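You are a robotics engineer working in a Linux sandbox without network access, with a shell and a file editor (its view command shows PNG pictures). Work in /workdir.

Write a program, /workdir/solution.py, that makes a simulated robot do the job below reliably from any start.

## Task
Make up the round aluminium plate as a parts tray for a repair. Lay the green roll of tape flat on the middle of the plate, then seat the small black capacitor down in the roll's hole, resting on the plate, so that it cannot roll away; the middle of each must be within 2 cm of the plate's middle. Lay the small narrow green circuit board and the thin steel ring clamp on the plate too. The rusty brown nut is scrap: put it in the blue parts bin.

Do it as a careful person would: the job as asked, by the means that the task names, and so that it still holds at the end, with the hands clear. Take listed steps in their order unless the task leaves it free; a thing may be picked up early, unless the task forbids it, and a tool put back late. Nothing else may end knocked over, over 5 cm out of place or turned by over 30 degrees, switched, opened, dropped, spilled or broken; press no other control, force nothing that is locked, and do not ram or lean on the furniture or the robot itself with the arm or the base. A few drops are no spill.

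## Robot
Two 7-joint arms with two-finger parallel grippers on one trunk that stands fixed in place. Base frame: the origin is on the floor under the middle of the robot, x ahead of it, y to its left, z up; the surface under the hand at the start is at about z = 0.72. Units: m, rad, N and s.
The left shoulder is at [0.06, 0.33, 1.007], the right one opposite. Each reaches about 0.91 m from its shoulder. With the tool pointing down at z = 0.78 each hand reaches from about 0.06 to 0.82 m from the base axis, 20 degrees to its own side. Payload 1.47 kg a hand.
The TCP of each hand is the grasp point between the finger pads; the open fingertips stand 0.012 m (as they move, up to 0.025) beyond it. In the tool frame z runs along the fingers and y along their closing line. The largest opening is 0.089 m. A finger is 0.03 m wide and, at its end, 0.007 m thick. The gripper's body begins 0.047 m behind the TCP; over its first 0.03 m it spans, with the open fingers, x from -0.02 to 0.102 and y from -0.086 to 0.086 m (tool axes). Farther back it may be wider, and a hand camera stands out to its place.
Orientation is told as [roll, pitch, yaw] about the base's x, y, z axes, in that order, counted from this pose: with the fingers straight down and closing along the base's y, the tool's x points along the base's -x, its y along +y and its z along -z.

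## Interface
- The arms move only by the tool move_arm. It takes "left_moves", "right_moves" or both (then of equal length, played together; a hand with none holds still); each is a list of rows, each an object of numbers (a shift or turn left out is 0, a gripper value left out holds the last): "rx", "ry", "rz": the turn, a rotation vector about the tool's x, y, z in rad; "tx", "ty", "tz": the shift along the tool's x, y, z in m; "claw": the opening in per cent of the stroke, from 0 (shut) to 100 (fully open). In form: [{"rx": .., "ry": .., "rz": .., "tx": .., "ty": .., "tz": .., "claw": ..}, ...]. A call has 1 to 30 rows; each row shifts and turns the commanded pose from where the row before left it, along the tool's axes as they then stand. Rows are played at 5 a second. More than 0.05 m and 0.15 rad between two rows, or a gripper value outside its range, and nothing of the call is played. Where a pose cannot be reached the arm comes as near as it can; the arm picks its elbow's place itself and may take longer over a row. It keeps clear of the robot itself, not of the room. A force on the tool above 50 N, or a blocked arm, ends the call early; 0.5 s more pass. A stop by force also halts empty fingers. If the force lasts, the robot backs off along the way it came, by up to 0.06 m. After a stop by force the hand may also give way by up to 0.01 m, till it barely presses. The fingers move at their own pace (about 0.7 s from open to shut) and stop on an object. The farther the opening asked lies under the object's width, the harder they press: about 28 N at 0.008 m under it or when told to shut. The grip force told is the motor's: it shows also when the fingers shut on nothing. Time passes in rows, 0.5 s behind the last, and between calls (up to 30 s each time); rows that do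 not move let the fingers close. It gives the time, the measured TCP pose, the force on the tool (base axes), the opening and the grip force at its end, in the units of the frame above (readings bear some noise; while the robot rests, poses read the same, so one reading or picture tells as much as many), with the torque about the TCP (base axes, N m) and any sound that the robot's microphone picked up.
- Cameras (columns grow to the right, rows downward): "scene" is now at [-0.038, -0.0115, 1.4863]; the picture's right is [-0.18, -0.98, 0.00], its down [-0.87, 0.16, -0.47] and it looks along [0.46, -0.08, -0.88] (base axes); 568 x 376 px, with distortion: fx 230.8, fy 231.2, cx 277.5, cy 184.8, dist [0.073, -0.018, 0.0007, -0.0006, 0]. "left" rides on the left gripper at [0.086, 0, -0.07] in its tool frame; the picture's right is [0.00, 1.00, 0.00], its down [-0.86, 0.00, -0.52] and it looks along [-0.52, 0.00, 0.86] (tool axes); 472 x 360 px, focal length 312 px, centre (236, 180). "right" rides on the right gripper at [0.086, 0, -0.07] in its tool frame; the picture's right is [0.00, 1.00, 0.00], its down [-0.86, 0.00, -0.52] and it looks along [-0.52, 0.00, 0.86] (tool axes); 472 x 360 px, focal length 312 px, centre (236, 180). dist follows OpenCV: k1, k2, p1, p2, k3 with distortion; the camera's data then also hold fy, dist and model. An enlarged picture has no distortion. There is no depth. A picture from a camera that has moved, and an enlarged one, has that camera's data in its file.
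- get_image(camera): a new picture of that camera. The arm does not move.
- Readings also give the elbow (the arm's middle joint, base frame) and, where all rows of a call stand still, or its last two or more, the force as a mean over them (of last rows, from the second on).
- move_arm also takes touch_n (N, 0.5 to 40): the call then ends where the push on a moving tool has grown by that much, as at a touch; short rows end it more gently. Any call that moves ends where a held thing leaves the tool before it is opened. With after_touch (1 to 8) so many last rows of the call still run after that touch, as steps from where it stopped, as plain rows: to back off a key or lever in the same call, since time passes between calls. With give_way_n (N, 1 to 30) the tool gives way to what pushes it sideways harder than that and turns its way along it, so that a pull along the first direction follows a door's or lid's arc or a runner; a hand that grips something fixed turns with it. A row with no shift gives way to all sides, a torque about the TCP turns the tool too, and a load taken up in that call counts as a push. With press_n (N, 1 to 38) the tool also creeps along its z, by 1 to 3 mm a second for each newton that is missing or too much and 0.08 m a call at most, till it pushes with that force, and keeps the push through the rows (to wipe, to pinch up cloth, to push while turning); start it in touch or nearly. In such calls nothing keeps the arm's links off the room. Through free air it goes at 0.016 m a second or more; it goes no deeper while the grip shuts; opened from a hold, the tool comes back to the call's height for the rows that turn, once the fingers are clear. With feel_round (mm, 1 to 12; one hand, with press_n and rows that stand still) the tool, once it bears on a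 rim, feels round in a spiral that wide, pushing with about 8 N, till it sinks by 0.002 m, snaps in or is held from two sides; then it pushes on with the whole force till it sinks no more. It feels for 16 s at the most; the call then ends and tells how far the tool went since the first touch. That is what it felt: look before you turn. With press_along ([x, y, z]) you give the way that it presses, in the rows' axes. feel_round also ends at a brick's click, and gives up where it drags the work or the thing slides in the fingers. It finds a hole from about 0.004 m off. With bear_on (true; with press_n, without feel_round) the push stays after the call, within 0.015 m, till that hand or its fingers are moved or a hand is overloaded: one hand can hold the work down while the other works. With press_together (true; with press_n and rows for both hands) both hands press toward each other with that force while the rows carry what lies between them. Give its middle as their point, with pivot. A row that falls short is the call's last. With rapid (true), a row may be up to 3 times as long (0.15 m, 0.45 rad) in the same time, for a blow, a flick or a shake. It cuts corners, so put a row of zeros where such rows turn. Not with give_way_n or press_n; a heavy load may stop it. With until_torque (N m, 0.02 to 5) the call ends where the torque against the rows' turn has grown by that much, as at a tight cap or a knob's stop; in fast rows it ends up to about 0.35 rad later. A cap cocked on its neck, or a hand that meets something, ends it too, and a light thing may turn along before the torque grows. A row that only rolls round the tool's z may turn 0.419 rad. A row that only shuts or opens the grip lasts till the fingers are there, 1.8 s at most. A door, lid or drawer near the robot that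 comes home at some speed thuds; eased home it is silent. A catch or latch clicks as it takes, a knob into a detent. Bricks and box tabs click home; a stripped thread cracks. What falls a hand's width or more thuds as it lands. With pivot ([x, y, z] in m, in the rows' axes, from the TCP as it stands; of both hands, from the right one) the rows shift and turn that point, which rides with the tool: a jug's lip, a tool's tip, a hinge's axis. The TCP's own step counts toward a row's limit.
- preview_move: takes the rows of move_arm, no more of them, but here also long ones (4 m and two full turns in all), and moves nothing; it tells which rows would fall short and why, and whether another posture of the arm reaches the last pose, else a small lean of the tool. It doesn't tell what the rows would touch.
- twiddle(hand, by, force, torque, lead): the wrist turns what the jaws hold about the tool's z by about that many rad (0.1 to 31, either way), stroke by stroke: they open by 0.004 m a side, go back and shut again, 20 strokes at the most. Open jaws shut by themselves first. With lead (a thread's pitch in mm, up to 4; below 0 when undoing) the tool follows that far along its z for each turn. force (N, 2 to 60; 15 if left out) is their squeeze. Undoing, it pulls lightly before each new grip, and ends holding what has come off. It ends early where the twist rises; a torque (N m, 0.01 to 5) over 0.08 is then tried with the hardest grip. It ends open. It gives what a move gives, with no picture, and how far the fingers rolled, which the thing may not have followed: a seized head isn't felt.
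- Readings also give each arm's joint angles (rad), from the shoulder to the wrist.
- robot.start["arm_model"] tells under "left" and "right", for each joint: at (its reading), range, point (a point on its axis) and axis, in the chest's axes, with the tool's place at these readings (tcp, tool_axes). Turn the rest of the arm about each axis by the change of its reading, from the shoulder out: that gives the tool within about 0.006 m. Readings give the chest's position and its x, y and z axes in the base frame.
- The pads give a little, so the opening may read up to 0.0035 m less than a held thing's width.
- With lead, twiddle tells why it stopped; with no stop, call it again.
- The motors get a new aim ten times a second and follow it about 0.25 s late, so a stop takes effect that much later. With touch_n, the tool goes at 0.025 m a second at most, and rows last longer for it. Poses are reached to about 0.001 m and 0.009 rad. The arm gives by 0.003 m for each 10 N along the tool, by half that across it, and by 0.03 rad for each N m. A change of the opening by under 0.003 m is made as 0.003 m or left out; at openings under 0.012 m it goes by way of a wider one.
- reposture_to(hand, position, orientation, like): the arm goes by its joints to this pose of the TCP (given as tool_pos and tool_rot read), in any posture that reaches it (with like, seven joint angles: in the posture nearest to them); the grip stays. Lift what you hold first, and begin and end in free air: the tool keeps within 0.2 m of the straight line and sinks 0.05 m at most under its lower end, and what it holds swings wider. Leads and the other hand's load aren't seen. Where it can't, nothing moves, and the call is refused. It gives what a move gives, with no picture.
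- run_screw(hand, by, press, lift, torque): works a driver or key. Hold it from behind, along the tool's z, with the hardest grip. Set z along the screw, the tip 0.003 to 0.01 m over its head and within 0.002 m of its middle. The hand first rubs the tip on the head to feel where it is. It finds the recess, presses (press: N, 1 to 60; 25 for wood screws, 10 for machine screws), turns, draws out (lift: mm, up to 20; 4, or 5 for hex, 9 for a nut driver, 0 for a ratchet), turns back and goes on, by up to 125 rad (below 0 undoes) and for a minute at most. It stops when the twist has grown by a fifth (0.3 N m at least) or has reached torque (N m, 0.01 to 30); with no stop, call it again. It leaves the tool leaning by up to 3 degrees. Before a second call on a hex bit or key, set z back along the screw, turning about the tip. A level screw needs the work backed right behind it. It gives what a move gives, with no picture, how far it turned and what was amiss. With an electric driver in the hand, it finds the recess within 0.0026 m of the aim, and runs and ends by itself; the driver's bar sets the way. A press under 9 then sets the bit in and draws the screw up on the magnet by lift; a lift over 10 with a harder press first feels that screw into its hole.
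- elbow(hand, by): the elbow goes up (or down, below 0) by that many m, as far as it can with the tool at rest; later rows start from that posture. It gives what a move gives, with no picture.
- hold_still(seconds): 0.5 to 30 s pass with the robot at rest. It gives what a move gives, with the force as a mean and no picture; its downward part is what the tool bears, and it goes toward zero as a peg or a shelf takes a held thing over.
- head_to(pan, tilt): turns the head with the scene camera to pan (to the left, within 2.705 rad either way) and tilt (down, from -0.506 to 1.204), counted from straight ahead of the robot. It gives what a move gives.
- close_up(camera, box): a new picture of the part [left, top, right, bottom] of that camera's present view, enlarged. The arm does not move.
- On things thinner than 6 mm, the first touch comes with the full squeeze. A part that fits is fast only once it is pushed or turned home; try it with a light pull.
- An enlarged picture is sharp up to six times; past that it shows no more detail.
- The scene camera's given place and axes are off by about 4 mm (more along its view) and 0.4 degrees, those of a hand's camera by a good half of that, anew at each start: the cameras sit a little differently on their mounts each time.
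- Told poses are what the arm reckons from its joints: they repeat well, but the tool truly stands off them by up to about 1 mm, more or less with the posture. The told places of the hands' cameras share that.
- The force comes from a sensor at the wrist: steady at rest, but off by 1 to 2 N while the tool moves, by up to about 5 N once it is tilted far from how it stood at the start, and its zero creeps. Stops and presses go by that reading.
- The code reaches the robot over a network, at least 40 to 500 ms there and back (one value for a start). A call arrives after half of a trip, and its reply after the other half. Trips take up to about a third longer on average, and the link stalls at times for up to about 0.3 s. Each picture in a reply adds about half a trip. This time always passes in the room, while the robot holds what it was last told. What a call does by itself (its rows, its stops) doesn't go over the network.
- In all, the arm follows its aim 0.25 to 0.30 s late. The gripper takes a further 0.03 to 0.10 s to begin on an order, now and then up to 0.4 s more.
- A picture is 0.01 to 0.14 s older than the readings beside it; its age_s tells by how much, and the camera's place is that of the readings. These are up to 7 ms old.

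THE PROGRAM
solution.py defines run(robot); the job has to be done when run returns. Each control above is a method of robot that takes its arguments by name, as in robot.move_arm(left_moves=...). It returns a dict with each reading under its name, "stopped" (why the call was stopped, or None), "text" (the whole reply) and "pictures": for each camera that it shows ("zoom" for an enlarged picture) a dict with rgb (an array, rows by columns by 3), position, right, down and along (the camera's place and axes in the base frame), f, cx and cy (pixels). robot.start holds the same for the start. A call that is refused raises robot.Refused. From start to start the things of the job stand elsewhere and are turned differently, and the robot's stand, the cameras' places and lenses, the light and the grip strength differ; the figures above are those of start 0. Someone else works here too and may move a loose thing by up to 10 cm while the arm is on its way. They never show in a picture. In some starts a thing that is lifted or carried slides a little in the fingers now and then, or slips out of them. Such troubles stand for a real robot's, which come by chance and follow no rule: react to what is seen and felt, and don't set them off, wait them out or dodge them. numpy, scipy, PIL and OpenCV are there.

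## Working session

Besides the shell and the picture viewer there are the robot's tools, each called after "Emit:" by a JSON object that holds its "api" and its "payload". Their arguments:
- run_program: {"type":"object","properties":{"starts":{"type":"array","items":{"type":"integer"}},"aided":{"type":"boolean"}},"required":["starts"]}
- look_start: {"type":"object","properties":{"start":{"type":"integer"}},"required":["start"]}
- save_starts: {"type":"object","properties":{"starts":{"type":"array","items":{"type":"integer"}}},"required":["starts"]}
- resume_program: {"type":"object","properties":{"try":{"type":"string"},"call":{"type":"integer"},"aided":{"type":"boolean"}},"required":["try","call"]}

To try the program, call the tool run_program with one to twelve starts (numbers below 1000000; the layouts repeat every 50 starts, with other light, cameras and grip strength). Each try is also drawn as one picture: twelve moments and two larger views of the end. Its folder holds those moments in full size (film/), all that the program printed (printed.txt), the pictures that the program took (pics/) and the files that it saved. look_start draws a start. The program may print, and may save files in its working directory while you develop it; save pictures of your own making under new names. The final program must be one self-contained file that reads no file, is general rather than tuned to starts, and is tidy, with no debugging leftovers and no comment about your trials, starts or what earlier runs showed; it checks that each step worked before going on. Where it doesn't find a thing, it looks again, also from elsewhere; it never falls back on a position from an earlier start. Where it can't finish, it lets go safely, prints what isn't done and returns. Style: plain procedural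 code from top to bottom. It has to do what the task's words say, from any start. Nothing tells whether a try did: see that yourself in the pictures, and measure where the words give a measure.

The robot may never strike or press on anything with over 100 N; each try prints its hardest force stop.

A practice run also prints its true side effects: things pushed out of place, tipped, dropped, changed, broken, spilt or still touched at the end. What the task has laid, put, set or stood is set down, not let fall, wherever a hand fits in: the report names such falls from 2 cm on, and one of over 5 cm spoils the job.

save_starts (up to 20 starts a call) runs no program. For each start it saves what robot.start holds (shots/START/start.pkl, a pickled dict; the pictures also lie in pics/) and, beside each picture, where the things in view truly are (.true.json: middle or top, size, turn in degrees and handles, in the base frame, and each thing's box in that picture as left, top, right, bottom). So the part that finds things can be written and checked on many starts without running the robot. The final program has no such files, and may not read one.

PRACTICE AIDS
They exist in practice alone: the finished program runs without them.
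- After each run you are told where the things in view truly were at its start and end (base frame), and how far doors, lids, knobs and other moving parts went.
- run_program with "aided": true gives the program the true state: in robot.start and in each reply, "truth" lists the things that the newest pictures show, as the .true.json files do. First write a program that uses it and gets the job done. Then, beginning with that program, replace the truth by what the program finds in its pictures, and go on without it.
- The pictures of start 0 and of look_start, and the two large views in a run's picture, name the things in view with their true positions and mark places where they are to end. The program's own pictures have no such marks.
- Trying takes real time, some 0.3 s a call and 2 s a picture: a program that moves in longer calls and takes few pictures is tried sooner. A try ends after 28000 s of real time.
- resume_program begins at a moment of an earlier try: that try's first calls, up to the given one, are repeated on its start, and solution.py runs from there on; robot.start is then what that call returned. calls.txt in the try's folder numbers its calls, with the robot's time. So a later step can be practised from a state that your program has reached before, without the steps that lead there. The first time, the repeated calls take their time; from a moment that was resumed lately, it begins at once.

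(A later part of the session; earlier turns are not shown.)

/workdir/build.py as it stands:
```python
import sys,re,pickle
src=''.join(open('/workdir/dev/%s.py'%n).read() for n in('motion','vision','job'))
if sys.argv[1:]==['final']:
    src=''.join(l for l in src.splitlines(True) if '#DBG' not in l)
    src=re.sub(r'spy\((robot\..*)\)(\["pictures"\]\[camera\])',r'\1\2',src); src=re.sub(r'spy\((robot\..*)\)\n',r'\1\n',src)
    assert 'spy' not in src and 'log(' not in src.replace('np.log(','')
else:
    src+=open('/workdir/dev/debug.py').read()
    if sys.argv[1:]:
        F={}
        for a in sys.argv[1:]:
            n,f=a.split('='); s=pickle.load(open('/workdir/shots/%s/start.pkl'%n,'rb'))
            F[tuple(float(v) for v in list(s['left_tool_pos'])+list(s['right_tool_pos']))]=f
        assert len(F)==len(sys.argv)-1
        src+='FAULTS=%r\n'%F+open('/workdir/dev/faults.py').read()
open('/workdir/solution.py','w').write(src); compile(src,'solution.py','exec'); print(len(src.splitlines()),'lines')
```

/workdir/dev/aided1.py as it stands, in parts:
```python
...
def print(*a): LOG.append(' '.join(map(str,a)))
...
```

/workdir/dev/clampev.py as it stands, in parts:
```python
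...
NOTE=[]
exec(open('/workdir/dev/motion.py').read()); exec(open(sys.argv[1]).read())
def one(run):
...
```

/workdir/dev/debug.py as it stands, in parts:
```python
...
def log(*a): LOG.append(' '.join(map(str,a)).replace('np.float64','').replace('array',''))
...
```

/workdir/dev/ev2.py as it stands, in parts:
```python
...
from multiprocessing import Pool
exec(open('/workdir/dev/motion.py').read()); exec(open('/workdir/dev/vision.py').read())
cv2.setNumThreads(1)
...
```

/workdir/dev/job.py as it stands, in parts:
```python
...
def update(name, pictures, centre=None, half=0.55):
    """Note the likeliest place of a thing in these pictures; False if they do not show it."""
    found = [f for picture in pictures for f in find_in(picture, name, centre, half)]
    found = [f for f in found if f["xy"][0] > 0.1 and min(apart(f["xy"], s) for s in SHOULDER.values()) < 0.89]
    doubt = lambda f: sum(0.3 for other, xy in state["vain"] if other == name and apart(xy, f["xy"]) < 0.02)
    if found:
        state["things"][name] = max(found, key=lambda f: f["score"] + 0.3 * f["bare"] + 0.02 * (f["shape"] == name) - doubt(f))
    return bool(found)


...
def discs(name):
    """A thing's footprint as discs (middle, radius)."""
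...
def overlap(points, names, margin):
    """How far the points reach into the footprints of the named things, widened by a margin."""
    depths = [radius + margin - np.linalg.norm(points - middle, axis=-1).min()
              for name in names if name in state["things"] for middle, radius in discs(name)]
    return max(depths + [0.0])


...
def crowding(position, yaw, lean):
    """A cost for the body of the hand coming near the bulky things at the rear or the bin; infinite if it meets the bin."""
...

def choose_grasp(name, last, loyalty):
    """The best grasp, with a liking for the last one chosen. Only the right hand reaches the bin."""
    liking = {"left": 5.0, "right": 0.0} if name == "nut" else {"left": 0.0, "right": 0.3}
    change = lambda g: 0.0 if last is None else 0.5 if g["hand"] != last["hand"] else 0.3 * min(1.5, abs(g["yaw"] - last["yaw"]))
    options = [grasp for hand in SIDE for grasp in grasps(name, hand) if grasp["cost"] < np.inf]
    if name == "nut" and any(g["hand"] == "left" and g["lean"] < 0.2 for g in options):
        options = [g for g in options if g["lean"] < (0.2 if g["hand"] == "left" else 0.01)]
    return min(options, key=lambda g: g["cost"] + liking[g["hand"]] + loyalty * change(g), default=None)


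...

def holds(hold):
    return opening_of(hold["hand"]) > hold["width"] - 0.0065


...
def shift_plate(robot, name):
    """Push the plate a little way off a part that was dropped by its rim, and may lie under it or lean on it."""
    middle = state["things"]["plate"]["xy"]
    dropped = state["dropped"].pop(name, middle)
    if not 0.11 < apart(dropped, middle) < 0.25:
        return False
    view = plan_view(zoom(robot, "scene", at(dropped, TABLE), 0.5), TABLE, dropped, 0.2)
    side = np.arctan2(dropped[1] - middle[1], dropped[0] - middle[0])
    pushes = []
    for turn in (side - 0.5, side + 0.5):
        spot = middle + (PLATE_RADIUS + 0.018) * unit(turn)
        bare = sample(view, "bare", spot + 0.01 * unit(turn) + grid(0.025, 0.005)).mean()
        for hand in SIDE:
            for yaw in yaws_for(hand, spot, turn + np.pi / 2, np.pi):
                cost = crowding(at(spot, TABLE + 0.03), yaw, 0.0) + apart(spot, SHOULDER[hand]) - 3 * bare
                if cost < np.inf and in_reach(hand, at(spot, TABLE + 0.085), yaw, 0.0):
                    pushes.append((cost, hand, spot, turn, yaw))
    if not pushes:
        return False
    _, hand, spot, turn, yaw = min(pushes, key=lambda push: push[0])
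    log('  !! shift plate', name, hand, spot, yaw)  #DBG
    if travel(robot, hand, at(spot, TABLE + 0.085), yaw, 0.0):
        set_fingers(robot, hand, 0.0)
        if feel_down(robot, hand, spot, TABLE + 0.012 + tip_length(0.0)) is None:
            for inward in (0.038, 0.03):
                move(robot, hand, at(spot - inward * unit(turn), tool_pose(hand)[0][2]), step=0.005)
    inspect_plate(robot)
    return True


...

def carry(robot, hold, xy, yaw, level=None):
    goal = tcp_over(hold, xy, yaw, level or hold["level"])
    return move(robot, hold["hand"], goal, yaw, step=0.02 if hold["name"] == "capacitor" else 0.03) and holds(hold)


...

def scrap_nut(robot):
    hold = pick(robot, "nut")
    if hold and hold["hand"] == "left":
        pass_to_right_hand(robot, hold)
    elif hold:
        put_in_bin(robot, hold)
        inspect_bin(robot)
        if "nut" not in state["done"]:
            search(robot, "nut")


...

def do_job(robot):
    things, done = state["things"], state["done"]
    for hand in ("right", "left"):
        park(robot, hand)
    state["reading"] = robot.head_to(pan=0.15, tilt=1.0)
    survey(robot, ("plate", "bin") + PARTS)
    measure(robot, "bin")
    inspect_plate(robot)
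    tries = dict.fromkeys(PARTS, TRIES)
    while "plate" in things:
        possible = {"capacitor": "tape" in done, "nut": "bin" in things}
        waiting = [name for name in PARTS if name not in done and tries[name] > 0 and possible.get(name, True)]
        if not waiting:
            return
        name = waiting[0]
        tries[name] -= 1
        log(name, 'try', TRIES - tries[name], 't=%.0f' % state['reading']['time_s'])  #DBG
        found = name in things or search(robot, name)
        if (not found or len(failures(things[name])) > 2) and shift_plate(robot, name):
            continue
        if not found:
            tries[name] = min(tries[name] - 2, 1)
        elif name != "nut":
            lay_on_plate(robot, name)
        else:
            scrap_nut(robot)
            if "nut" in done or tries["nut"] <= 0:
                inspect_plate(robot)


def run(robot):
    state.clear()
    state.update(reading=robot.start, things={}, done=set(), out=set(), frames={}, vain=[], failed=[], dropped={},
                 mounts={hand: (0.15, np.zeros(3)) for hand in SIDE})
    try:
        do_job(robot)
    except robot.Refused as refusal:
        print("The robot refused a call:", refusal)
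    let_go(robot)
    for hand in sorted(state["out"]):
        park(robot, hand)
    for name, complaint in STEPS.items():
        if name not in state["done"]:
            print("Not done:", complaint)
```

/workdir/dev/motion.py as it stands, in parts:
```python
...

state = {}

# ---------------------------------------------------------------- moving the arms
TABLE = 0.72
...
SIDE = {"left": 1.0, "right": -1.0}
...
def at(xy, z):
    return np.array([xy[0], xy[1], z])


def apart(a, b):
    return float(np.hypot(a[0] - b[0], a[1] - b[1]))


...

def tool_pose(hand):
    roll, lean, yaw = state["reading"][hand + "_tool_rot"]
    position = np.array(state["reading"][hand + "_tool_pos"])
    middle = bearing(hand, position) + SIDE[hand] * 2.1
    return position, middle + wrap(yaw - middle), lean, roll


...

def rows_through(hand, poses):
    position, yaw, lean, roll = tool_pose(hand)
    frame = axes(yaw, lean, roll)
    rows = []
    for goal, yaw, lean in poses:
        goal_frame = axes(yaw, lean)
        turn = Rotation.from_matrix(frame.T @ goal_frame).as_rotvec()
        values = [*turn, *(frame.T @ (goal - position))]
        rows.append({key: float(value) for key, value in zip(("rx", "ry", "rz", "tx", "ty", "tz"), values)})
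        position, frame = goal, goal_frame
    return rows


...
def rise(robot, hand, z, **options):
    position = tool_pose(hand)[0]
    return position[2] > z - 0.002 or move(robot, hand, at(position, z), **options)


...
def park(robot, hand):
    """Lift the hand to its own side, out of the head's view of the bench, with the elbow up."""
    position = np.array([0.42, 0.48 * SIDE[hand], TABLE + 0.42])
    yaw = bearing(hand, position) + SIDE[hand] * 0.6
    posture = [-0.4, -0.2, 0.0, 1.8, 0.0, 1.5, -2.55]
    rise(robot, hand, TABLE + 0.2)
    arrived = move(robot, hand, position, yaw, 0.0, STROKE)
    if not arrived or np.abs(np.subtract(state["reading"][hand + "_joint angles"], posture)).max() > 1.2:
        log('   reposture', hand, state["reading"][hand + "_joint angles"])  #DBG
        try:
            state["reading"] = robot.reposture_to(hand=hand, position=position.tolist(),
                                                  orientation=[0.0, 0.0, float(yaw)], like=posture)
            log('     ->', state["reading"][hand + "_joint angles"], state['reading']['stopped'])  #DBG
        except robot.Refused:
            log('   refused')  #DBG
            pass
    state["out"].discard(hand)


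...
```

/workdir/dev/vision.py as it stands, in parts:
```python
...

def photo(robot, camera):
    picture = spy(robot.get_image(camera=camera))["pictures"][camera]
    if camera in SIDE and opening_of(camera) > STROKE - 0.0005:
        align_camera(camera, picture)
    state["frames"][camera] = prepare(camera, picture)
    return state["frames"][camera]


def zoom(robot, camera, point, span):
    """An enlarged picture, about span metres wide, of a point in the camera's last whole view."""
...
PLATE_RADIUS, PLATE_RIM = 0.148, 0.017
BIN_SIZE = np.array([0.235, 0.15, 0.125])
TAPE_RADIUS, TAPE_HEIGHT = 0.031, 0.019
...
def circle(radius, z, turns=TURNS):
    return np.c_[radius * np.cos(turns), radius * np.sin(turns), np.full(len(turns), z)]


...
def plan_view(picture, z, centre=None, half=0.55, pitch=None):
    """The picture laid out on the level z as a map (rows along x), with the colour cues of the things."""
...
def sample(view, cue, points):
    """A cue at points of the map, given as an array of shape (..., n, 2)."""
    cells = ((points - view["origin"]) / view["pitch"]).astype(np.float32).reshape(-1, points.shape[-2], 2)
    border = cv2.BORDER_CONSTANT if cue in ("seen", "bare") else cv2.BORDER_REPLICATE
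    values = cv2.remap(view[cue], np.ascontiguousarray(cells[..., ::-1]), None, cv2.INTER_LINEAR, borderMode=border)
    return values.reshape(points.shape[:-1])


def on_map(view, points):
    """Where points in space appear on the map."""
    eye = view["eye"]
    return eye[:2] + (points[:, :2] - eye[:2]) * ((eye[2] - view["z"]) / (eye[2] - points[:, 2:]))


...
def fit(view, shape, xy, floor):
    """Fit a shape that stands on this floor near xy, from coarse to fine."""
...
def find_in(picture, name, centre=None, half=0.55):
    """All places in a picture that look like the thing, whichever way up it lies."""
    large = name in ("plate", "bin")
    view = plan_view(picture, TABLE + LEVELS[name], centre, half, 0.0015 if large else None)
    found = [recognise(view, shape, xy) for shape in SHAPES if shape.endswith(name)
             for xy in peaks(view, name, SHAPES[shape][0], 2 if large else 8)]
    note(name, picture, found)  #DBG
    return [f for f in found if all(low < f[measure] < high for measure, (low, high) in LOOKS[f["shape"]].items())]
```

```bash
cd /workdir && awk 'length($0)>120 {print NR": "$0}' solution.py; python3 - <<'EOF'
import ast
src=open('solution.py').read(); t=ast.parse(src)
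loads={n.id for n in ast.walk(t) if isinstance(n,ast.Name) and isinstance(n.ctx,ast.Load)}
for n in t.body:
    if isinstance(n,ast.FunctionDef):
        if n.name not in loads and n.name!='run': print('unused fn',n.name)
        L={x.id for x in ast.walk(n) if isinstance(x,ast.Name) and isinstance(x.ctx,ast.Load)}
        S={x.id for x in ast.walk(n) if isinstance(x,ast.Name) and isinstance(x.ctx,ast.Store)}|{a.arg for a in n.args.args}
        if S-L-{'_'}: print('unused in',n.name,S-L)
        g={m.name for m in t.body if isinstance(m,ast.FunctionDef)}
        if S&g: print('shadow in',n.name,S&g)
    elif isinstance(n,ast.Assign):
        for x in ast.walk(n.targets[0]):
            if isinstance(x,ast.Name) and x.id not in loads: print('unused const',x.id)
import builtins
defined={m.name for m in t.body if isinstance(m,ast.FunctionDef)}|{x.id for x in ast.walk(t) if isinstance(x,ast.Name) and isinstance(x.ctx,ast.Store)}|{a.arg for a in ast.walk(t) if isinstance(a,ast.arg)}|{'cv2','np','Rotation','refusal'}|set(dir(builtins))
print('undefined',loads-defined)
EOF
```

```text
202: FINGER_EDGES = [((0.0142, 0.0531, -0.006), (0.0142, 0.0531, 0.010)), ((0.0142, 0.0521, 0.0119), (0.0142, 0.0481, 0.0119)),
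203:                 ((0.0102, 0.0455, 0.0119), (-0.0127, 0.0455, 0.0119)), ((-0.0157, 0.0455, 0.009), (-0.0157, 0.0455, -0.010))]
298:     "tape": ("green", 0, [(np.r_[circle(0.0305, 0), circle(0.0305, TAPE_HEIGHT)], 1), (circle(0.0197, TAPE_HEIGHT), -1)]),
321: LEVELS = {"tape": 0.017, "board": 0.007, "capacitor": 0.007, "nut": 0.007, "clamp": 0.002, "plate": PLATE_RIM, "bin": 0.11}
407:         steps = sum(sample(view, cue, points - gap * normals) - sample(view, cue, points + gap * normals) for gap in gaps)
420:     return TABLE + float(np.interp(apart(xy, plate["xy"]), [0.09, 0.107, 0.132, PLATE_RADIUS], [0.002, 0.005, 0.012, PLATE_RIM]))
448:         inner, outer = {"tape": (0.02, 0.031), "clamp": (0.012, 0.0155), "plate": (0.09, 0.145), "bin": (0, 0.11)}.get(name, (0, 0.009))
451:     response = np.max([cv2.filter2D(small, -1, (a / a.sum() - b / b.sum()).astype(np.float32), borderType=cv2.BORDER_REPLICATE)
475:         lug = sum(sample(view, "steel", on_map(view, circle(r, 0.004) + at(thing["xy"], thing["floor"]))) for r in (0.0175, 0.02))
502:         state["things"][name] = max(found, key=lambda f: f["score"] + 0.3 * f["bare"] + 0.02 * (f["shape"] == name) - doubt(f))
517:     rear = plan_view(zoom(robot, "scene", at((0.75, 0.2), TABLE), 1.2), TABLE, np.array([0.8, 0.15]), np.array([0.3, 0.6]), 0.004)
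591:     inside = all(apart(xy, state["things"]["plate"]["xy"]) + radius < PLATE_RADIUS - 0.005 for xy, radius in discs(name))
679:     """A cost for the body of the hand coming near the bulky things at the rear or the bin; infinite if it meets the bin."""
725:                 price = (cost + 2 * skew + 2 * lean + 0.1 * wrist + max(0.0, lug - 0.5) + 60 * abs(shift) + 1.5 * clutter
726:                          + 150 * (overlap(marks, others, 0.003) + uphill) + crowding(position, yaw, lean) + 0.5 * repeats)
734:     change = lambda g: 0.0 if last is None else 0.5 if g["hand"] != last["hand"] else 0.3 * min(1.5, abs(g["yaw"] - last["yaw"]))
746:     return new["xy"] - part["xy"] if new["score"] > 0.25 and apart(new["xy"], part["xy"]) < 0.004 and turned < 0.3 else None
772:         if not grasp or grasp["hand"] != hand or apart(grasp["position"], hover["position"]) > 0.03 or abs(grasp["yaw"] - hover["yaw"]) > 0.35:
804:     radii = (max(out, TAPE_RADIUS + 0.013), 0.075) if out < PLATE_RADIUS - 0.005 else (max(out, PLATE_RADIUS + 0.018), 0.22)
997:         xy = max(spots, key=lambda p: sample(view, "bare", p + ring).mean() - 0.2 * abs(p[0] - middle[0]) - 0.2 * apart(p, middle))
1009:     return min(points, key=lambda point: 4 * overlap(way(point), ["tape"], 0.03) + overlap(way(point), ["board", "clamp"], 0.02)
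1026:         if not (holds(hold) and rise(robot, hand, over + hold["hang"]) and holds(hold) and carry(robot, hold, xy, yaw, over)):
1030:         seen = fit(plan_view(photo(robot, hand), TABLE + BIN_SIZE[2], the_bin["xy"], 0.2, 0.0015), "bin", the_bin["xy"], TABLE)
shadow in find_in {'measure'}
undefined set()
```

```bash
cd /workdir && cp -r dev old/dev_027 && python3 - <<'EOF'
def edit(path,pairs):
    s=open(path).read()
    for a,b in pairs:
        assert s.count(a)==1,(path,a,s.count(a))
        s=s.replace(a,b)
    open(path,'w').write(s)
edit('dev/motion.py',[
('state = {}\n','# What is known about the robot and the bench; run() lists its entries.\nstate = {}\n'),
('def tool_pose(hand):\n','def tool_pose(hand):\n    """The TCP\'s position, yaw, lean and roll; the yaw is unwrapped into the range of the last joint."""\n'),
('def rows_through(hand, poses):\n','def rows_through(hand, poses):\n    """The rows of move_arm that lead through poses given as (position, yaw, lean) in the base frame."""\n'),
('''            log('   refused')  #DBG
            pass
''','''            print("The", hand, "arm keeps its posture.")
'''),
])
edit('dev/vision.py',[
('''FINGER_EDGES = [((0.0142, 0.0531, -0.006), (0.0142, 0.0531, 0.010)), ((0.0142, 0.0521, 0.0119), (0.0142, 0.0481, 0.0119)),
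                ((0.0102, 0.0455, 0.0119), (-0.0127, 0.0455, 0.0119)), ((-0.0157, 0.0455, 0.009), (-0.0157, 0.0455, -0.010))]
''','''FINGER_EDGES = [((0.0142, 0.0531, -0.006), (0.0142, 0.0531, 0.010)),
                ((0.0142, 0.0521, 0.0119), (0.0142, 0.0481, 0.0119)),
                ((0.0102, 0.0455, 0.0119), (-0.0127, 0.0455, 0.0119)),
                ((-0.0157, 0.0455, 0.009), (-0.0157, 0.0455, -0.010))]
'''),
('''circle(0.0305, TAPE_HEIGHT)], 1), (circle(0.0197, TAPE_HEIGHT), -1)]),''','''circle(0.0305, TAPE_HEIGHT)], 1),
                          (circle(0.0197, TAPE_HEIGHT), -1)]),'''),
('''"clamp": 0.002, "plate": PLATE_RIM, "bin": 0.11}''','''"clamp": 0.002,
          "plate": PLATE_RIM, "bin": 0.11}'''),
('''        steps = sum(sample(view, cue, points - gap * normals) - sample(view, cue, points + gap * normals) for gap in gaps)
''','''        steps = sum(sample(view, cue, points - gap * normals) - sample(view, cue, points + gap * normals)
                    for gap in gaps)
'''),
('''    return TABLE + float(np.interp(apart(xy, plate["xy"]), [0.09, 0.107, 0.132, PLATE_RADIUS], [0.002, 0.005, 0.012, PLATE_RIM]))
''','''    radii, heights = [0.09, 0.107, 0.132, PLATE_RADIUS], [0.002, 0.005, 0.012, PLATE_RIM]
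    return TABLE + float(np.interp(apart(xy, plate["xy"]), radii, heights))
'''),
('''        inner, outer = {"tape": (0.02, 0.031), "clamp": (0.012, 0.0155), "plate": (0.09, 0.145), "bin": (0, 0.11)}.get(name, (0, 0.009))
''','''        rings = {"tape": (0.02, 0.031), "clamp": (0.012, 0.0155), "plate": (0.09, 0.145), "bin": (0, 0.11)}
        inner, outer = rings.get(name, (0, 0.009))
'''),
('''    response = np.max([cv2.filter2D(small, -1, (a / a.sum() - b / b.sum()).astype(np.float32), borderType=cv2.BORDER_REPLICATE)
                       for a, b in kernels], 0)
''','''    weights = [(inside / inside.sum() - around / around.sum()).astype(np.float32) for inside, around in kernels]
    response = np.max([cv2.filter2D(small, -1, weight, borderType=cv2.BORDER_REPLICATE) for weight in weights], 0)
'''),
('''        lug = sum(sample(view, "steel", on_map(view, circle(r, 0.004) + at(thing["xy"], thing["floor"]))) for r in (0.0175, 0.02))
''','''        foot = at(thing["xy"], thing["floor"])
        lug = sum(sample(view, "steel", on_map(view, foot + circle(radius, 0.004))) for radius in (0.0175, 0.02))
'''),
('''all(low < f[measure] < high for measure, (low, high) in''','''all(low < f[key] < high for key, (low, high) in'''),
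('def photo(robot, camera):\n','def photo(robot, camera):\n    """A new whole picture; if it shows the fully open fingers, it also serves to align the hand camera."""\n'),
])
edit('dev/job.py',[
('''    if found:
        state["things"][name] = max(found, key=lambda f: f["score"] + 0.3 * f["bare"] + 0.02 * (f["shape"] == name) - doubt(f))
''','''    merit = lambda f: f["score"] + 0.3 * f["bare"] + 0.02 * (f["shape"] == name) - doubt(f)
    if found:
        state["things"][name] = max(found, key=merit)
'''),
('''    rear = plan_view(zoom(robot, "scene", at((0.75, 0.2), TABLE), 1.2), TABLE, np.array([0.8, 0.15]), np.array([0.3, 0.6]), 0.004)
''','''    wide = zoom(robot, "scene", at((0.75, 0.2), TABLE), 1.2)
    rear = plan_view(wide, TABLE, np.array([0.8, 0.15]), np.array([0.3, 0.6]), 0.004)
'''),
('''    inside = all(apart(xy, state["things"]["plate"]["xy"]) + radius < PLATE_RADIUS - 0.005 for xy, radius in discs(name))
''','''    middle = state["things"]["plate"]["xy"]
    inside = all(apart(xy, middle) + radius < PLATE_RADIUS - 0.005 for xy, radius in discs(name))
'''),
('''"""A cost for the body of the hand coming near the bulky things at the rear or the bin; infinite if it meets the bin."""''',
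 '''"""A cost for the hand's body coming near the bulky things at the rear or the bin; infinite if it meets the bin."""'''),
('''                price = (cost + 2 * skew + 2 * lean + 0.1 * wrist + max(0.0, lug - 0.5) + 60 * abs(shift) + 1.5 * clutter
                         + 150 * (overlap(marks, others, 0.003) + uphill) + crowding(position, yaw, lean) + 0.5 * repeats)
''','''                awkward = 2 * skew + 2 * lean + 0.1 * wrist + max(0.0, lug - 0.5) + 60 * abs(shift)
                cramped = 1.5 * clutter + 150 * (overlap(marks, others, 0.003) + uphill) + crowding(position, yaw, lean)
                price = cost + awkward + cramped + 0.5 * repeats
'''),
('''    change = lambda g: 0.0 if last is None else 0.5 if g["hand"] != last["hand"] else 0.3 * min(1.5, abs(g["yaw"] - last["yaw"]))
''',''),
('''    return min(options, key=lambda g: g["cost"] + liking[g["hand"]] + loyalty * change(g), default=None)
''','''    return min(options, key=lambda g: g["cost"] + liking[g["hand"]] + loyalty * change(last, g), default=None)
'''),
('''def choose_grasp(name, last, loyalty):
''','''def change(last, grasp):
    """A cost for going over from one grasp to another."""
    if last is None:
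        return 0.0
    return 0.5 if grasp["hand"] != last["hand"] else 0.3 * min(1.5, abs(grasp["yaw"] - last["yaw"]))


def choose_grasp(name, last, loyalty):
'''),
('''    return new["xy"] - part["xy"] if new["score"] > 0.25 and apart(new["xy"], part["xy"]) < 0.004 and turned < 0.3 else None
''','''    still = new["score"] > 0.25 and apart(new["xy"], part["xy"]) < 0.004 and turned < 0.3
    return new["xy"] - part["xy"] if still else None
'''),
('''        if not grasp or grasp["hand"] != hand or apart(grasp["position"], hover["position"]) > 0.03 or abs(grasp["yaw"] - hover["yaw"]) > 0.35:
            continue
''','''        if (not grasp or grasp["hand"] != hand or apart(grasp["position"], hover["position"]) > 0.03
                or abs(grasp["yaw"] - hover["yaw"]) > 0.35):
            continue
'''),
('''    radii = (max(out, TAPE_RADIUS + 0.013), 0.075) if out < PLATE_RADIUS - 0.005 else (max(out, PLATE_RADIUS + 0.018), 0.22)
''','''    on_plate = out < PLATE_RADIUS - 0.005
    radii = (max(out, TAPE_RADIUS + 0.013), 0.075) if on_plate else (max(out, PLATE_RADIUS + 0.018), 0.22)
'''),
('''        xy = max(spots, key=lambda p: sample(view, "bare", p + ring).mean() - 0.2 * abs(p[0] - middle[0]) - 0.2 * apart(p, middle))
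''','''        remote = lambda p: abs(p[0] - middle[0]) + apart(p, middle)
        xy = max(spots, key=lambda p: sample(view, "bare", p + ring).mean() - 0.2 * remote(p))
'''),
('''    return min(points, key=lambda point: 4 * overlap(way(point), ["tape"], 0.03) + overlap(way(point), ["board", "clamp"], 0.02)
               + 0.3 * apart(point, goal), default=start)
''','''    over_parts = lambda point: 4 * overlap(way(point), ["tape"], 0.03) + overlap(way(point), ["board", "clamp"], 0.02)
    return min(points, key=lambda point: over_parts(point) + 0.3 * apart(point, goal), default=start)
'''),
('''        if not (holds(hold) and rise(robot, hand, over + hold["hang"]) and holds(hold) and carry(robot, hold, xy, yaw, over)):
''','''        lifted = holds(hold) and rise(robot, hand, over + hold["hang"]) and holds(hold)
        if not (lifted and carry(robot, hold, xy, yaw, over)):
'''),
('''        seen = fit(plan_view(photo(robot, hand), TABLE + BIN_SIZE[2], the_bin["xy"], 0.2, 0.0015), "bin", the_bin["xy"], TABLE)
''','''        view = plan_view(photo(robot, hand), TABLE + BIN_SIZE[2], the_bin["xy"], 0.2, 0.0015)
        seen = fit(view, "bin", the_bin["xy"], TABLE)
'''),
('def holds(hold):\n','def holds(hold):\n    """Whether the fingers are still kept apart by the part."""\n'),
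('def carry(robot, hold, xy, yaw, level=None):\n','def carry(robot, hold, xy, yaw, level=None):\n    """Bring the held part over xy; True if it got there and is still held."""\n'),
('def scrap_nut(robot):\n','def scrap_nut(robot):\n    """Take the nut a stage on: to where the right hand reaches it, or into the bin."""\n'),
('def do_job(robot):\n','def do_job(robot):\n    """Work on the first step that does not hold yet, till all hold or their tries are used up."""\n'),
('''    state.update(reading=robot.start, things={}, done=set(), out=set(), frames={}, vain=[], failed=[], dropped={},
                 mounts={hand: (0.15, np.zeros(3)) for hand in SIDE})
''','''    state.update(
        reading=robot.start,  # the robot's newest readings
        things={},  # where each thing was last found
        done=set(),  # the steps that were seen to hold
        out=set(),  # the hands that are over the bench
        frames={},  # each camera's last whole picture
        mounts={hand: (0.15, np.zeros(3)) for hand in SIDE},  # each hand camera's alignment: score and shift
        vain=[],  # places where a thing was sought in vain
        failed=[],  # places and yaws of grasps that failed
        dropped={},  # where a part slipped out of the fingers
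    )
'''),
])
EOF
python3 build.py final && awk 'length($0)>120 {print NR": "$0}' solution.py; sed -n 1,215p solution.py
```

```text
1139 lines
"""Make up the aluminium plate as a parts tray and put the scrap nut in the bin.

The head camera finds things roughly, and a hand camera finds each again just before it is
picked. Heights are found by touch. After every step the plate or the bin is inspected from
above, and whatever is not as it should be is done again.
"""
import cv2
import numpy as np
from scipy.spatial.transform import Rotation

# What is known about the robot and the bench; run() lists its entries.
state = {}

# ---------------------------------------------------------------- moving the arms
TABLE = 0.72
TOOL_DOWN = np.diag([-1.0, 1.0, -1.0])
SIDE = {"left": 1.0, "right": -1.0}
SHOULDER = {"left": np.array([0.06, 0.33, 1.007]), "right": np.array([0.06, -0.33, 1.007])}
STROKE = 0.089
FINGER_HALF = 0.015


def unit(angle):
    return np.array([np.cos(angle), np.sin(angle)])


def wrap(angle, period=2 * np.pi):
    return (angle + period / 2) % period - period / 2


def at(xy, z):
    return np.array([xy[0], xy[1], z])


def apart(a, b):
    return float(np.hypot(a[0] - b[0], a[1] - b[1]))


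def axes(yaw, lean=0.0, roll=0.0):
    """Tool axes. The hand camera trails the yaw; a positive lean swings the fingers to its side."""
    return Rotation.from_euler("xyz", [roll, lean, yaw]).as_matrix() @ TOOL_DOWN


def tip_length(opening):
    """How far the fingertips stand beyond the TCP at this opening."""
    return float(np.interp(opening, [0.0, 0.013, 0.022, 0.04, 0.053, 0.071, 0.089],
                           [0.0246, 0.0254, 0.0254, 0.0242, 0.0225, 0.0184, 0.0124]))


def tip_depth(opening, lean):
    """How far the lowest corner of the fingertips hangs under the TCP."""
    return tip_length(opening) * np.cos(lean) + FINGER_HALF * abs(np.sin(lean))


def bearing(hand, xy):
    return np.arctan2(xy[1] - SHOULDER[hand][1], xy[0] - SHOULDER[hand][0])


def twist(hand, xy, yaw):
    """How far the hand is turned outward from the line between its shoulder and xy."""
    return SIDE[hand] * (yaw - bearing(hand, xy))


def yaws_for(hand, xy, first, step):
    """The yaws first + n * step that keep the last joint off its ends."""
    yaws = first + step * np.arange(-round(13 / step), round(13 / step))
    return [yaw for yaw in yaws if 0.25 < twist(hand, xy, yaw) < 4.3]


def in_reach(hand, position, yaw, lean):
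    """Whether the wrist lies well inside the arm's range."""
    z = axes(yaw, lean)[:, 2]
    to_shoulder = SHOULDER[hand] - (position - 0.247 * z)
    along = to_shoulder @ z
    across = np.linalg.norm(to_shoulder - along * z)
    return np.hypot(along, across - 0.076) < 0.632 and across > 0.188


def tool_pose(hand):
    """The TCP's position, yaw, lean and roll; the yaw is unwrapped into the range of the last joint."""
    roll, lean, yaw = state["reading"][hand + "_tool_rot"]
    position = np.array(state["reading"][hand + "_tool_pos"])
    middle = bearing(hand, position) + SIDE[hand] * 2.1
    return position, middle + wrap(yaw - middle), lean, roll


def opening_of(hand):
    return state["reading"][hand + "_gripper_width"]


def claw(opening):
    return float(np.clip(100 * opening / STROKE, 0, 100))


def play(robot, hand, rows, **options):
    """Play rows, in as many calls as it takes; returns why the arm stopped early, or None."""
    for first in range(0, len(rows), 30):
        state["reading"] = robot.move_arm(**{hand + "_moves": rows[first:first + 30]}, **options)
        if state["reading"]["stopped"]:
            return state["reading"]["stopped"]
    return None


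def rows_through(hand, poses):
    """The rows of move_arm that lead through poses given as (position, yaw, lean) in the base frame."""
    position, yaw, lean, roll = tool_pose(hand)
    frame = axes(yaw, lean, roll)
    rows = []
    for goal, yaw, lean in poses:
        goal_frame = axes(yaw, lean)
        turn = Rotation.from_matrix(frame.T @ goal_frame).as_rotvec()
        values = [*turn, *(frame.T @ (goal - position))]
        rows.append({key: float(value) for key, value in zip(("rx", "ry", "rz", "tx", "ty", "tz"), values)})
        position, frame = goal, goal_frame
    return rows


def move(robot, hand, goal, yaw=None, lean=None, opening=None, step=0.04):
    """Go along a line that bends round the shoulder, easing in and out; True if the hand got there."""
    start, yaw0, lean0, roll0 = tool_pose(hand)
    yaw = yaw0 if yaw is None else yaw
    lean = lean0 if lean is None else lean
    turn = np.linalg.norm([yaw - yaw0, lean - lean0, roll0])
    count = int(np.ceil(max(np.linalg.norm(goal - start) / step, turn / 0.13, 1)))
    paces = np.ones(count) if count < 3 else np.r_[0.5, np.ones(count - 1), 0.5]
    shoulder = SHOULDER[hand][:2]
    nearest = min(0.22, apart(start, shoulder), apart(goal, shoulder))
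    poses = []
    for share in np.cumsum(paces) / paces.sum():
        point = start + share * (goal - start)
        point[:2] = shoulder + (point[:2] - shoulder) * max(1.0, nearest / apart(point, shoulder))
        poses.append((point, yaw0 + share * (yaw - yaw0), lean0 + share * (lean - lean0)))
    rows = rows_through(hand, poses)
    if opening is not None:
        rows[0]["claw"] = claw(opening)
    stopped = play(robot, hand, rows)
    position, yaw1, lean1, _ = tool_pose(hand)
    return not stopped and np.linalg.norm(position - goal) < 0.005 and np.hypot(yaw1 - yaw, lean1 - lean) < 0.04


def rise(robot, hand, z, **options):
    position = tool_pose(hand)[0]
    return position[2] > z - 0.002 or move(robot, hand, at(position, z), **options)


def set_fingers(robot, hand, opening):
    play(robot, hand, [{"claw": claw(opening)}])


def feel_down(robot, hand, xy, z):
    """Sink onto xy, slowly from just over the height z; returns the TCP's height at the touch, or None."""
    position, yaw, lean, _ = tool_pose(hand)
    heights = np.r_[np.arange(position[2] - 0.001, z + 0.0035, -0.004), np.arange(z + 0.003, z - 0.007, -0.001)]
    poses = [(at(xy, height), yaw, lean) for height in heights if height < position[2]]
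    stopped = play(robot, hand, rows_through(hand, poses), touch_n=3.0)
    return tool_pose(hand)[0][2] if stopped else None


def park(robot, hand):
    """Lift the hand to its own side, out of the head's view of the bench, with the elbow up."""
    position = np.array([0.42, 0.48 * SIDE[hand], TABLE + 0.42])
    yaw = bearing(hand, position) + SIDE[hand] * 0.6
    posture = [-0.4, -0.2, 0.0, 1.8, 0.0, 1.5, -2.55]
    rise(robot, hand, TABLE + 0.2)
    arrived = move(robot, hand, position, yaw, 0.0, STROKE)
    if not arrived or np.abs(np.subtract(state["reading"][hand + "_joint angles"], posture)).max() > 1.2:
        try:
            state["reading"] = robot.reposture_to(hand=hand, position=position.tolist(),
                                                  orientation=[0.0, 0.0, float(yaw)], like=posture)
        except robot.Refused:
            print("The", hand, "arm keeps its posture.")
    state["out"].discard(hand)


def travel(robot, hand, goal, yaw, lean):
    """Bring an empty hand to a pose over the bench, with the other hand out of its way."""
    for other in state["out"] - {hand}:
        park(robot, other)
    for fresh in (False, True):
        if fresh or abs(state["reading"][hand + "_joint angles"][0]) > 2.2:
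            park(robot, hand)
        state["out"].add(hand)
        position = tool_pose(hand)[0]
        clear = TABLE + (0.2 if passes_bin(position, goal) else 0.1)
        rise(robot, hand, clear)
        if goal[2] < clear and passes_bin(position, goal):
            move(robot, hand, at(goal, clear), yaw, lean, STROKE)
        if move(robot, hand, goal, yaw, lean, STROKE):
            return True
        if state["reading"]["stopped"]:
            break
    return False


def passes_bin(start, goal):
    """Whether a hand on the way from start to goal comes near the bin."""
    the_bin = state["things"].get("bin")
    return the_bin is not None and min(apart(point, the_bin["xy"]) for point in np.linspace(start, goal, 12)) < 0.26


# ---------------------------------------------------------------- taking pictures
CAMERA_PLACE = np.array([0.086, 0.0, -0.07])
CAMERA_VIEW = np.array([-0.517, 0.0, 0.856])
# Edges of an open fingertip that its camera sees against the ground, in tool axes.
FINGER_EDGES = [((0.0142, 0.0531, -0.006), (0.0142, 0.0531, 0.010)),
                ((0.0142, 0.0521, 0.0119), (0.0142, 0.0481, 0.0119)),
                ((0.0102, 0.0455, 0.0119), (-0.0127, 0.0455, 0.0119)),
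                ((-0.0157, 0.0455, 0.009), (-0.0157, 0.0455, -0.010))]


def project(picture, points):
    rays = np.asarray(points) - picture["position"]
    depth = np.maximum(rays @ picture["along"], 1e-3)
    return np.stack([picture["cx"] + picture["f"] * (rays @ picture["right"]) / depth,
                     picture["cy"] + picture["f"] * (rays @ picture["down"]) / depth], -1)
```

```bash
cd /workdir && cp solution.py old/solution_final1.py && cp -r dev old/dev_final1; md5sum solution.py
```

```text
27b7dfe95487c9fee54f9b1238811b87  solution.py
```

Emit:
{"api": "run_program", "payload": {"starts": [35,36,37,38,39,40,41,42,43,44,45,46]}}

```text
start 35: the program ran to its end; ended at 274 s after 141 calls; force stops 0; side effects: none; picture: runs/028_start35/film.png
truly, at the start (base frame, m): insulating tape middle [0.381, 0.205, 0.729], turned -96.0 degrees; aluminium plate middle [0.443, -0.09, 0.729], turned 8.0 degrees; small black capacitor middle [0.466, 0.366, 0.728], turned -65.0 degrees; green circuit board middle [0.731, -0.028, 0.723], turned 124.0 degrees; steel neck clamp middle [0.651, 0.142, 0.722], turned -139.0 degrees; rusty nut middle [0.595, 0.145, 0.726], turned -55.0 degrees; salvage bin middle [0.452, -0.405, 0.782], turned -111.0 degrees
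truly, at the end (base frame, m): insulating tape middle [0.445, -0.091, 0.731], turned -96.0 degrees; aluminium plate middle [0.443, -0.09, 0.729], turned 8.0 degrees; small black capacitor middle [0.449, -0.091, 0.73], turned -79.0 degrees; green circuit board middle [0.495, -0.043, 0.725], turned 132.0 degrees; steel neck clamp middle [0.379, -0.087, 0.724], turned -154.0 degrees; rusty nut middle [0.421, -0.392, 0.73], turned 99.0 degrees; salvage bin middle [0.452, -0.405, 0.783], turned -111.0 degrees
truly, parts that move: pliers handle turns from 0 (shut) to 32 (open) degrees: 0.1 at the start, 0.1 to 0.1 on the way, 0.1 at the end

start 36: the program ran to its end; ended at 233 s after 134 calls; force stops 0; side effects: none; picture: runs/028_start36/film.png
truly, at the start (base frame, m): insulating tape middle [0.418, 0.334, 0.729], turned 27.0 degrees; aluminium plate middle [0.373, -0.025, 0.729], turned -17.0 degrees; small black capacitor middle [0.253, 0.222, 0.728], turned -50.0 degrees; green circuit board middle [0.631, 0.008, 0.723], turned -142.0 degrees; steel neck clamp middle [0.525, 0.337, 0.722], turned -99.0 degrees; rusty nut middle [0.381, 0.455, 0.726], turned 153.0 degrees; salvage bin middle [0.324, -0.335, 0.782], turned 87.0 degrees
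truly, at the end (base frame, m): insulating tape middle [0.373, -0.027, 0.731], turned 27.0 degrees; aluminium plate middle [0.373, -0.025, 0.729], turned -17.0 degrees; small black capacitor middle [0.371, -0.027, 0.73], turned -50.0 degrees; green circuit board middle [0.331, 0.031, 0.725], turned -143.0 degrees; steel neck clamp middle [0.414, 0.033, 0.724], turned -99.0 degrees; rusty nut middle [0.286, -0.334, 0.73], turned -63.0 degrees; salvage bin middle [0.324, -0.335, 0.783], turned 87.0 degrees
truly, parts that move: pliers handle turns from 0 (shut) to 32 (open) degrees: 0.1 at the start, 0.1 to 0.1 on the way, 0.1 at the end

start 37: the program ran to its end; ended at 251 s after 141 calls; force stops 0; side effects: none; picture: runs/028_start37/film.png
truly, at the start (base frame, m): insulating tape middle [0.504, 0.331, 0.729], turned -94.0 degrees; aluminium plate middle [0.403, -0.06, 0.729], turned 20.0 degrees; small black capacitor middle [0.318, 0.213, 0.728], turned -27.0 degrees; green circuit board middle [0.672, 0.093, 0.723], turned -123.0 degrees; steel neck clamp middle [0.695, 0.183, 0.722], turned 110.0 degrees; rusty nut middle [0.344, 0.451, 0.726], turned 87.0 degrees; salvage bin middle [0.472, -0.365, 0.782], turned -92.0 degrees
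truly, at the end (base frame, m): insulating tape middle [0.405, -0.062, 0.731], turned -95.0 degrees; aluminium plate middle [0.403, -0.06, 0.729], turned 20.0 degrees; small black capacitor middle [0.408, -0.063, 0.73], turned -27.0 degrees; green circuit board middle [0.345, -0.022, 0.725], turned -123.0 degrees; steel neck clamp middle [0.413, 0.004, 0.724], turned 110.0 degrees; rusty nut middle [0.437, -0.364, 0.73], turned -122.0 degrees; salvage bin middle [0.472, -0.365, 0.783], turned -92.0 degrees
truly, parts that move: pliers handle turns from 0 (shut) to 32 (open) degrees: 0.1 at the start, 0.1 to 0.1 on the way, 0.1 at the end

start 38: the program ran to its end; ended at 238 s after 133 calls; force stops 0; side effects: none; picture: runs/028_start38/film.png
truly, at the start (base frame, m): insulating tape middle [0.523, 0.38, 0.729], turned 12.0 degrees; aluminium plate middle [0.46, 0.03, 0.729], turned -90.0 degrees; small black capacitor middle [0.611, 0.277, 0.728], turned -89.0 degrees; green circuit board middle [0.707, 0.175, 0.723], turned -138.0 degrees; steel neck clamp middle [0.392, 0.308, 0.722], turned -142.0 degrees; rusty nut middle [0.437, 0.427, 0.726], turned 164.0 degrees; salvage bin middle [0.459, -0.286, 0.782], turned 33.0 degrees
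truly, at the end (base frame, m): insulating tape middle [0.46, 0.029, 0.731], turned 10.0 degrees; aluminium plate middle [0.46, 0.03, 0.729], turned -90.0 degrees; small black capacitor middle [0.46, 0.033, 0.73], turned -89.0 degrees; green circuit board middle [0.413, 0.083, 0.725], turned -137.0 degrees; steel neck clamp middle [0.528, 0.051, 0.724], turned -142.0 degrees; rusty nut middle [0.477, -0.316, 0.73], turned 123.0 degrees; salvage bin middle [0.459, -0.286, 0.783], turned 33.0 degrees
truly, parts that move: pliers handle turns from 0 (shut) to 32 (open) degrees: 0.1 at the start, 0.1 to 0.1 on the way, 0.1 at the end

start 39: the program ran to its end; ended at 244 s after 133 calls; force stops 0; side effects: none; picture: runs/028_start39/film.png
truly, at the start (base frame, m): insulating tape middle [0.405, 0.388, 0.729], turned -38.0 degrees; aluminium plate middle [0.46, -0.02, 0.729], turned -90.0 degrees; small black capacitor middle [0.385, 0.286, 0.728], turned -12.0 degrees; green circuit board middle [0.661, 0.173, 0.723], turned 106.0 degrees; steel neck clamp middle [0.737, 0.103, 0.722], turned 145.0 degrees; rusty nut middle [0.497, 0.366, 0.726], turned 176.0 degrees; salvage bin middle [0.444, -0.343, 0.782], turned -164.0 degrees; television front frame middle [0.767, 0.499, 0.884], turned -71.0 degrees
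truly, at the end (base frame, m): insulating tape middle [0.458, -0.021, 0.731], turned -38.0 degrees; aluminium plate middle [0.46, -0.02, 0.729], turned -90.0 degrees; small black capacitor middle [0.462, -0.02, 0.73], turned -10.0 degrees; green circuit board middle [0.527, -0.001, 0.725], turned 106.0 degrees; steel neck clamp middle [0.437, 0.041, 0.724], turned 146.0 degrees; rusty nut middle [0.452, -0.377, 0.73], turned 105.0 degrees; salvage bin middle [0.444, -0.343, 0.783], turned -164.0 degrees
truly, parts that move: pliers handle turns from 0 (shut) to 32 (open) degrees: 0.1 at the start, 0.1 to 0.1 on the way, 0.1 at the end

start 40: the program ran to its end; ended at 359 s after 184 calls; force stops 0; side effects: none; picture: runs/028_start40/film.png
truly, at the start (base frame, m): insulating tape middle [0.265, 0.374, 0.729], turned -67.0 degrees; aluminium plate middle [0.388, 0.064, 0.729], turned 102.0 degrees; small black capacitor middle [0.37, 0.4, 0.728], turned 161.0 degrees; green circuit board middle [0.656, 0.168, 0.723], turned -16.0 degrees; steel neck clamp middle [0.654, 0.052, 0.722], turned 156.0 degrees; rusty nut middle [0.499, 0.431, 0.726], turned -68.0 degrees; salvage bin middle [0.501, -0.303, 0.782], turned 133.0 degrees
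truly, at the end (base frame, m): insulating tape middle [0.39, 0.065, 0.731], turned -67.0 degrees; aluminium plate middle [0.388, 0.064, 0.729], turned 102.0 degrees; small black capacitor middle [0.39, 0.066, 0.73], turned 161.0 degrees; green circuit board middle [0.407, 0.132, 0.725], turned -16.0 degrees; steel neck clamp middle [0.432, 0.008, 0.724], turned 156.0 degrees; rusty nut middle [0.475, -0.326, 0.73], turned 103.0 degrees; salvage bin middle [0.501, -0.303, 0.783], turned 133.0 degrees
truly, parts that move: pliers handle turns from 0 (shut) to 32 (open) degrees: 0.1 at the start, 0.1 to 0.1 on the way, 0.1 at the end

start 41: the program ran to its end; ended at 246 s after 133 calls; force stops 0; side effects: none; picture: runs/028_start41/film.png
truly, at the start (base frame, m): insulating tape middle [0.418, 0.242, 0.729], turned -85.0 degrees; aluminium plate middle [0.366, 0.0, 0.729], turned -89.0 degrees; small black capacitor middle [0.315, 0.381, 0.728], turned -16.0 degrees; green circuit board middle [0.544, 0.048, 0.723], turned -92.0 degrees; steel neck clamp middle [0.491, 0.185, 0.722], turned -170.0 degrees; rusty nut middle [0.42, 0.416, 0.726], turned -60.0 degrees; salvage bin middle [0.381, -0.298, 0.782], turned 82.0 degrees
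truly, at the end (base frame, m): insulating tape middle [0.366, 0.0, 0.731], turned -88.0 degrees; aluminium plate middle [0.366, 0.0, 0.729], turned -89.0 degrees; small black capacitor middle [0.362, 0.0, 0.73], turned -17.0 degrees; green circuit board middle [0.437, -0.001, 0.725], turned -91.0 degrees; steel neck clamp middle [0.3, 0.001, 0.724], turned -171.0 degrees; rusty nut middle [0.345, -0.292, 0.73], turned 112.0 degrees; salvage bin middle [0.381, -0.298, 0.783], turned 82.0 degrees
truly, parts that move: pliers handle turns from 0 (shut) to 32 (open) degrees: 0.1 at the start, 0.1 to 0.1 on the way, 0.1 at the end

start 42: the program ran to its end; ended at 296 s after 133 calls; force stops 0; side effects: none; picture: runs/028_start42/film.png
truly, at the start (base frame, m): insulating tape middle [0.47, 0.333, 0.729], turned 3.0 degrees; aluminium plate middle [0.384, 0.029, 0.729], turned -101.0 degrees; small black capacitor middle [0.362, 0.422, 0.728], turned -164.0 degrees; green circuit board middle [0.609, 0.159, 0.723], turned 70.0 degrees; steel neck clamp middle [0.431, 0.239, 0.722], turned 146.0 degrees; rusty nut middle [0.436, 0.493, 0.726], turned 106.0 degrees; salvage bin middle [0.499, -0.291, 0.782], turned 69.0 degrees
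truly, at the end (base frame, m): insulating tape middle [0.382, 0.03, 0.731], turned 3.0 degrees; aluminium plate middle [0.384, 0.029, 0.729], turned -101.0 degrees; small black capacitor middle [0.385, 0.031, 0.73], turned -169.0 degrees; green circuit board middle [0.451, 0.005, 0.725], turned 70.0 degrees; steel neck clamp middle [0.362, 0.092, 0.724], turned 146.0 degrees; rusty nut middle [0.532, -0.303, 0.73], turned 100.0 degrees; salvage bin middle [0.499, -0.291, 0.783], turned 69.0 degrees
truly, parts that move: pliers handle turns from 0 (shut) to 32 (open) degrees: 0.1 at the start, 0.1 to 0.1 on the way, 0.1 at the end

start 43: the program ran to its end; ended at 253 s after 150 calls; force stops 0; side effects: none; picture: runs/028_start43/film.png
truly, at the start (base frame, m): insulating tape middle [0.398, 0.416, 0.729], turned 150.0 degrees; aluminium plate middle [0.41, 0.03, 0.729], turned -90.0 degrees; small black capacitor middle [0.298, 0.203, 0.728], turned -169.0 degrees; green circuit board middle [0.702, 0.044, 0.723], turned 24.0 degrees; steel neck clamp middle [0.355, 0.238, 0.722], turned -22.0 degrees; rusty nut middle [0.636, 0.246, 0.726], turned -177.0 degrees; salvage bin middle [0.275, -0.26, 0.782], turned 2.0 degrees
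truly, at the end (base frame, m): insulating tape middle [0.41, 0.031, 0.731], turned 150.0 degrees; aluminium plate middle [0.41, 0.03, 0.729], turned -90.0 degrees; small black capacitor middle [0.41, 0.03, 0.73], turned -167.0 degrees; green circuit board middle [0.382, 0.093, 0.725], turned 24.0 degrees; steel neck clamp middle [0.475, 0.031, 0.724], turned -22.0 degrees; rusty nut middle [0.277, -0.295, 0.73], turned 32.0 degrees; salvage bin middle [0.275, -0.26, 0.783], turned 2.0 degrees
truly, parts that move: pliers handle turns from 0 (shut) to 32 (open) degrees: 0.1 at the start, 0.1 to 0.1 on the way, 0.1 at the end

start 44: the program ran to its end; ended at 253 s after 134 calls; force stops 0; side effects: none; picture: runs/028_start44/film.png
truly, at the start (base frame, m): insulating tape middle [0.323, 0.326, 0.729], turned 7.0 degrees; aluminium plate middle [0.41, -0.02, 0.729], turned -90.0 degrees; small black capacitor middle [0.533, 0.412, 0.728], turned -77.0 degrees; green circuit board middle [0.668, 0.012, 0.723], turned -180.0 degrees; steel neck clamp middle [0.478, 0.374, 0.722], turned -156.0 degrees; rusty nut middle [0.512, 0.284, 0.726], turned -144.0 degrees; salvage bin middle [0.452, -0.348, 0.782], turned 105.0 degrees
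truly, at the end (base frame, m): insulating tape middle [0.409, -0.022, 0.731], turned 7.0 degrees; aluminium plate middle [0.41, -0.02, 0.729], turned -90.0 degrees; small black capacitor middle [0.41, -0.021, 0.73], turned -77.0 degrees; green circuit board middle [0.409, 0.05, 0.725], turned -179.0 degrees; steel neck clamp middle [0.475, 0.009, 0.724], turned -157.0 degrees; rusty nut middle [0.417, -0.357, 0.73], turned 15.0 degrees; salvage bin middle [0.452, -0.348, 0.783], turned 105.0 degrees
truly, parts that move: pliers handle turns from 0 (shut) to 32 (open) degrees: 0.1 at the start, 0.1 to 0.1 on the way, 0.1 at the end

start 45: the program ran to its end; ended at 272 s after 154 calls; force stops 0; side effects: none; picture: runs/028_start45/film.png
truly, at the start (base frame, m): insulating tape middle [0.274, 0.201, 0.729], turned 133.0 degrees; aluminium plate middle [0.41, -0.07, 0.729], turned -90.0 degrees; small black capacitor middle [0.466, 0.147, 0.728], turned -136.0 degrees; green circuit board middle [0.692, 0.021, 0.723], turned 141.0 degrees; steel neck clamp middle [0.428, 0.209, 0.722], turned 73.0 degrees; rusty nut middle [0.425, 0.351, 0.726], turned 120.0 degrees; salvage bin middle [0.493, -0.412, 0.782], turned -80.0 degrees
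truly, at the end (base frame, m): insulating tape middle [0.411, -0.07, 0.731], turned 131.0 degrees; aluminium plate middle [0.41, -0.07, 0.729], turned -90.0 degrees; small black capacitor middle [0.413, -0.067, 0.73], turned -135.0 degrees; green circuit board middle [0.45, -0.015, 0.725], turned 141.0 degrees; steel neck clamp middle [0.349, -0.106, 0.724], turned 63.0 degrees; rusty nut middle [0.456, -0.417, 0.73], turned -50.0 degrees; salvage bin middle [0.493, -0.412, 0.783], turned -80.0 degrees
truly, parts that move: pliers handle turns from 0 (shut) to 32 (open) degrees: 0.1 at the start, 0.1 to 0.1 on the way, 0.1 at the end

start 46: the program ran to its end; ended at 545 s after 281 calls; force stops 0; side effects: none; picture: runs/028_start46/film.png
truly, at the start (base frame, m): insulating tape middle [0.346, 0.36, 0.729], turned -177.0 degrees; aluminium plate middle [0.432, 0.015, 0.729], turned -85.0 degrees; small black capacitor middle [0.634, 0.146, 0.728], turned 58.0 degrees; green circuit board middle [0.617, 0.22, 0.723], turned 13.0 degrees; steel neck clamp middle [0.767, 0.032, 0.722], turned 108.0 degrees; rusty nut middle [0.505, 0.249, 0.726], turned 164.0 degrees; salvage bin middle [0.415, -0.312, 0.782], turned -78.0 degrees
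truly, at the end (base frame, m): insulating tape middle [0.433, 0.016, 0.731], turned -174.0 degrees; aluminium plate middle [0.432, 0.016, 0.729], turned -85.0 degrees; small black capacitor middle [0.433, 0.016, 0.73], turned 56.0 degrees; green circuit board middle [0.413, 0.073, 0.725], turned -15.0 degrees; steel neck clamp middle [0.48, -0.028, 0.724], turned 101.0 degrees; rusty nut middle [0.448, 0.085, 0.728], turned 106.0 degrees; salvage bin middle [0.415, -0.312, 0.782], turned -78.0 degrees
truly, parts that move: pliers handle turns from 0 (shut) to 32 (open) degrees: 0.1 at the start, 0.1 to 0.1 on the way, 0.1 at the end
Not done: the nut is not in the bin
```

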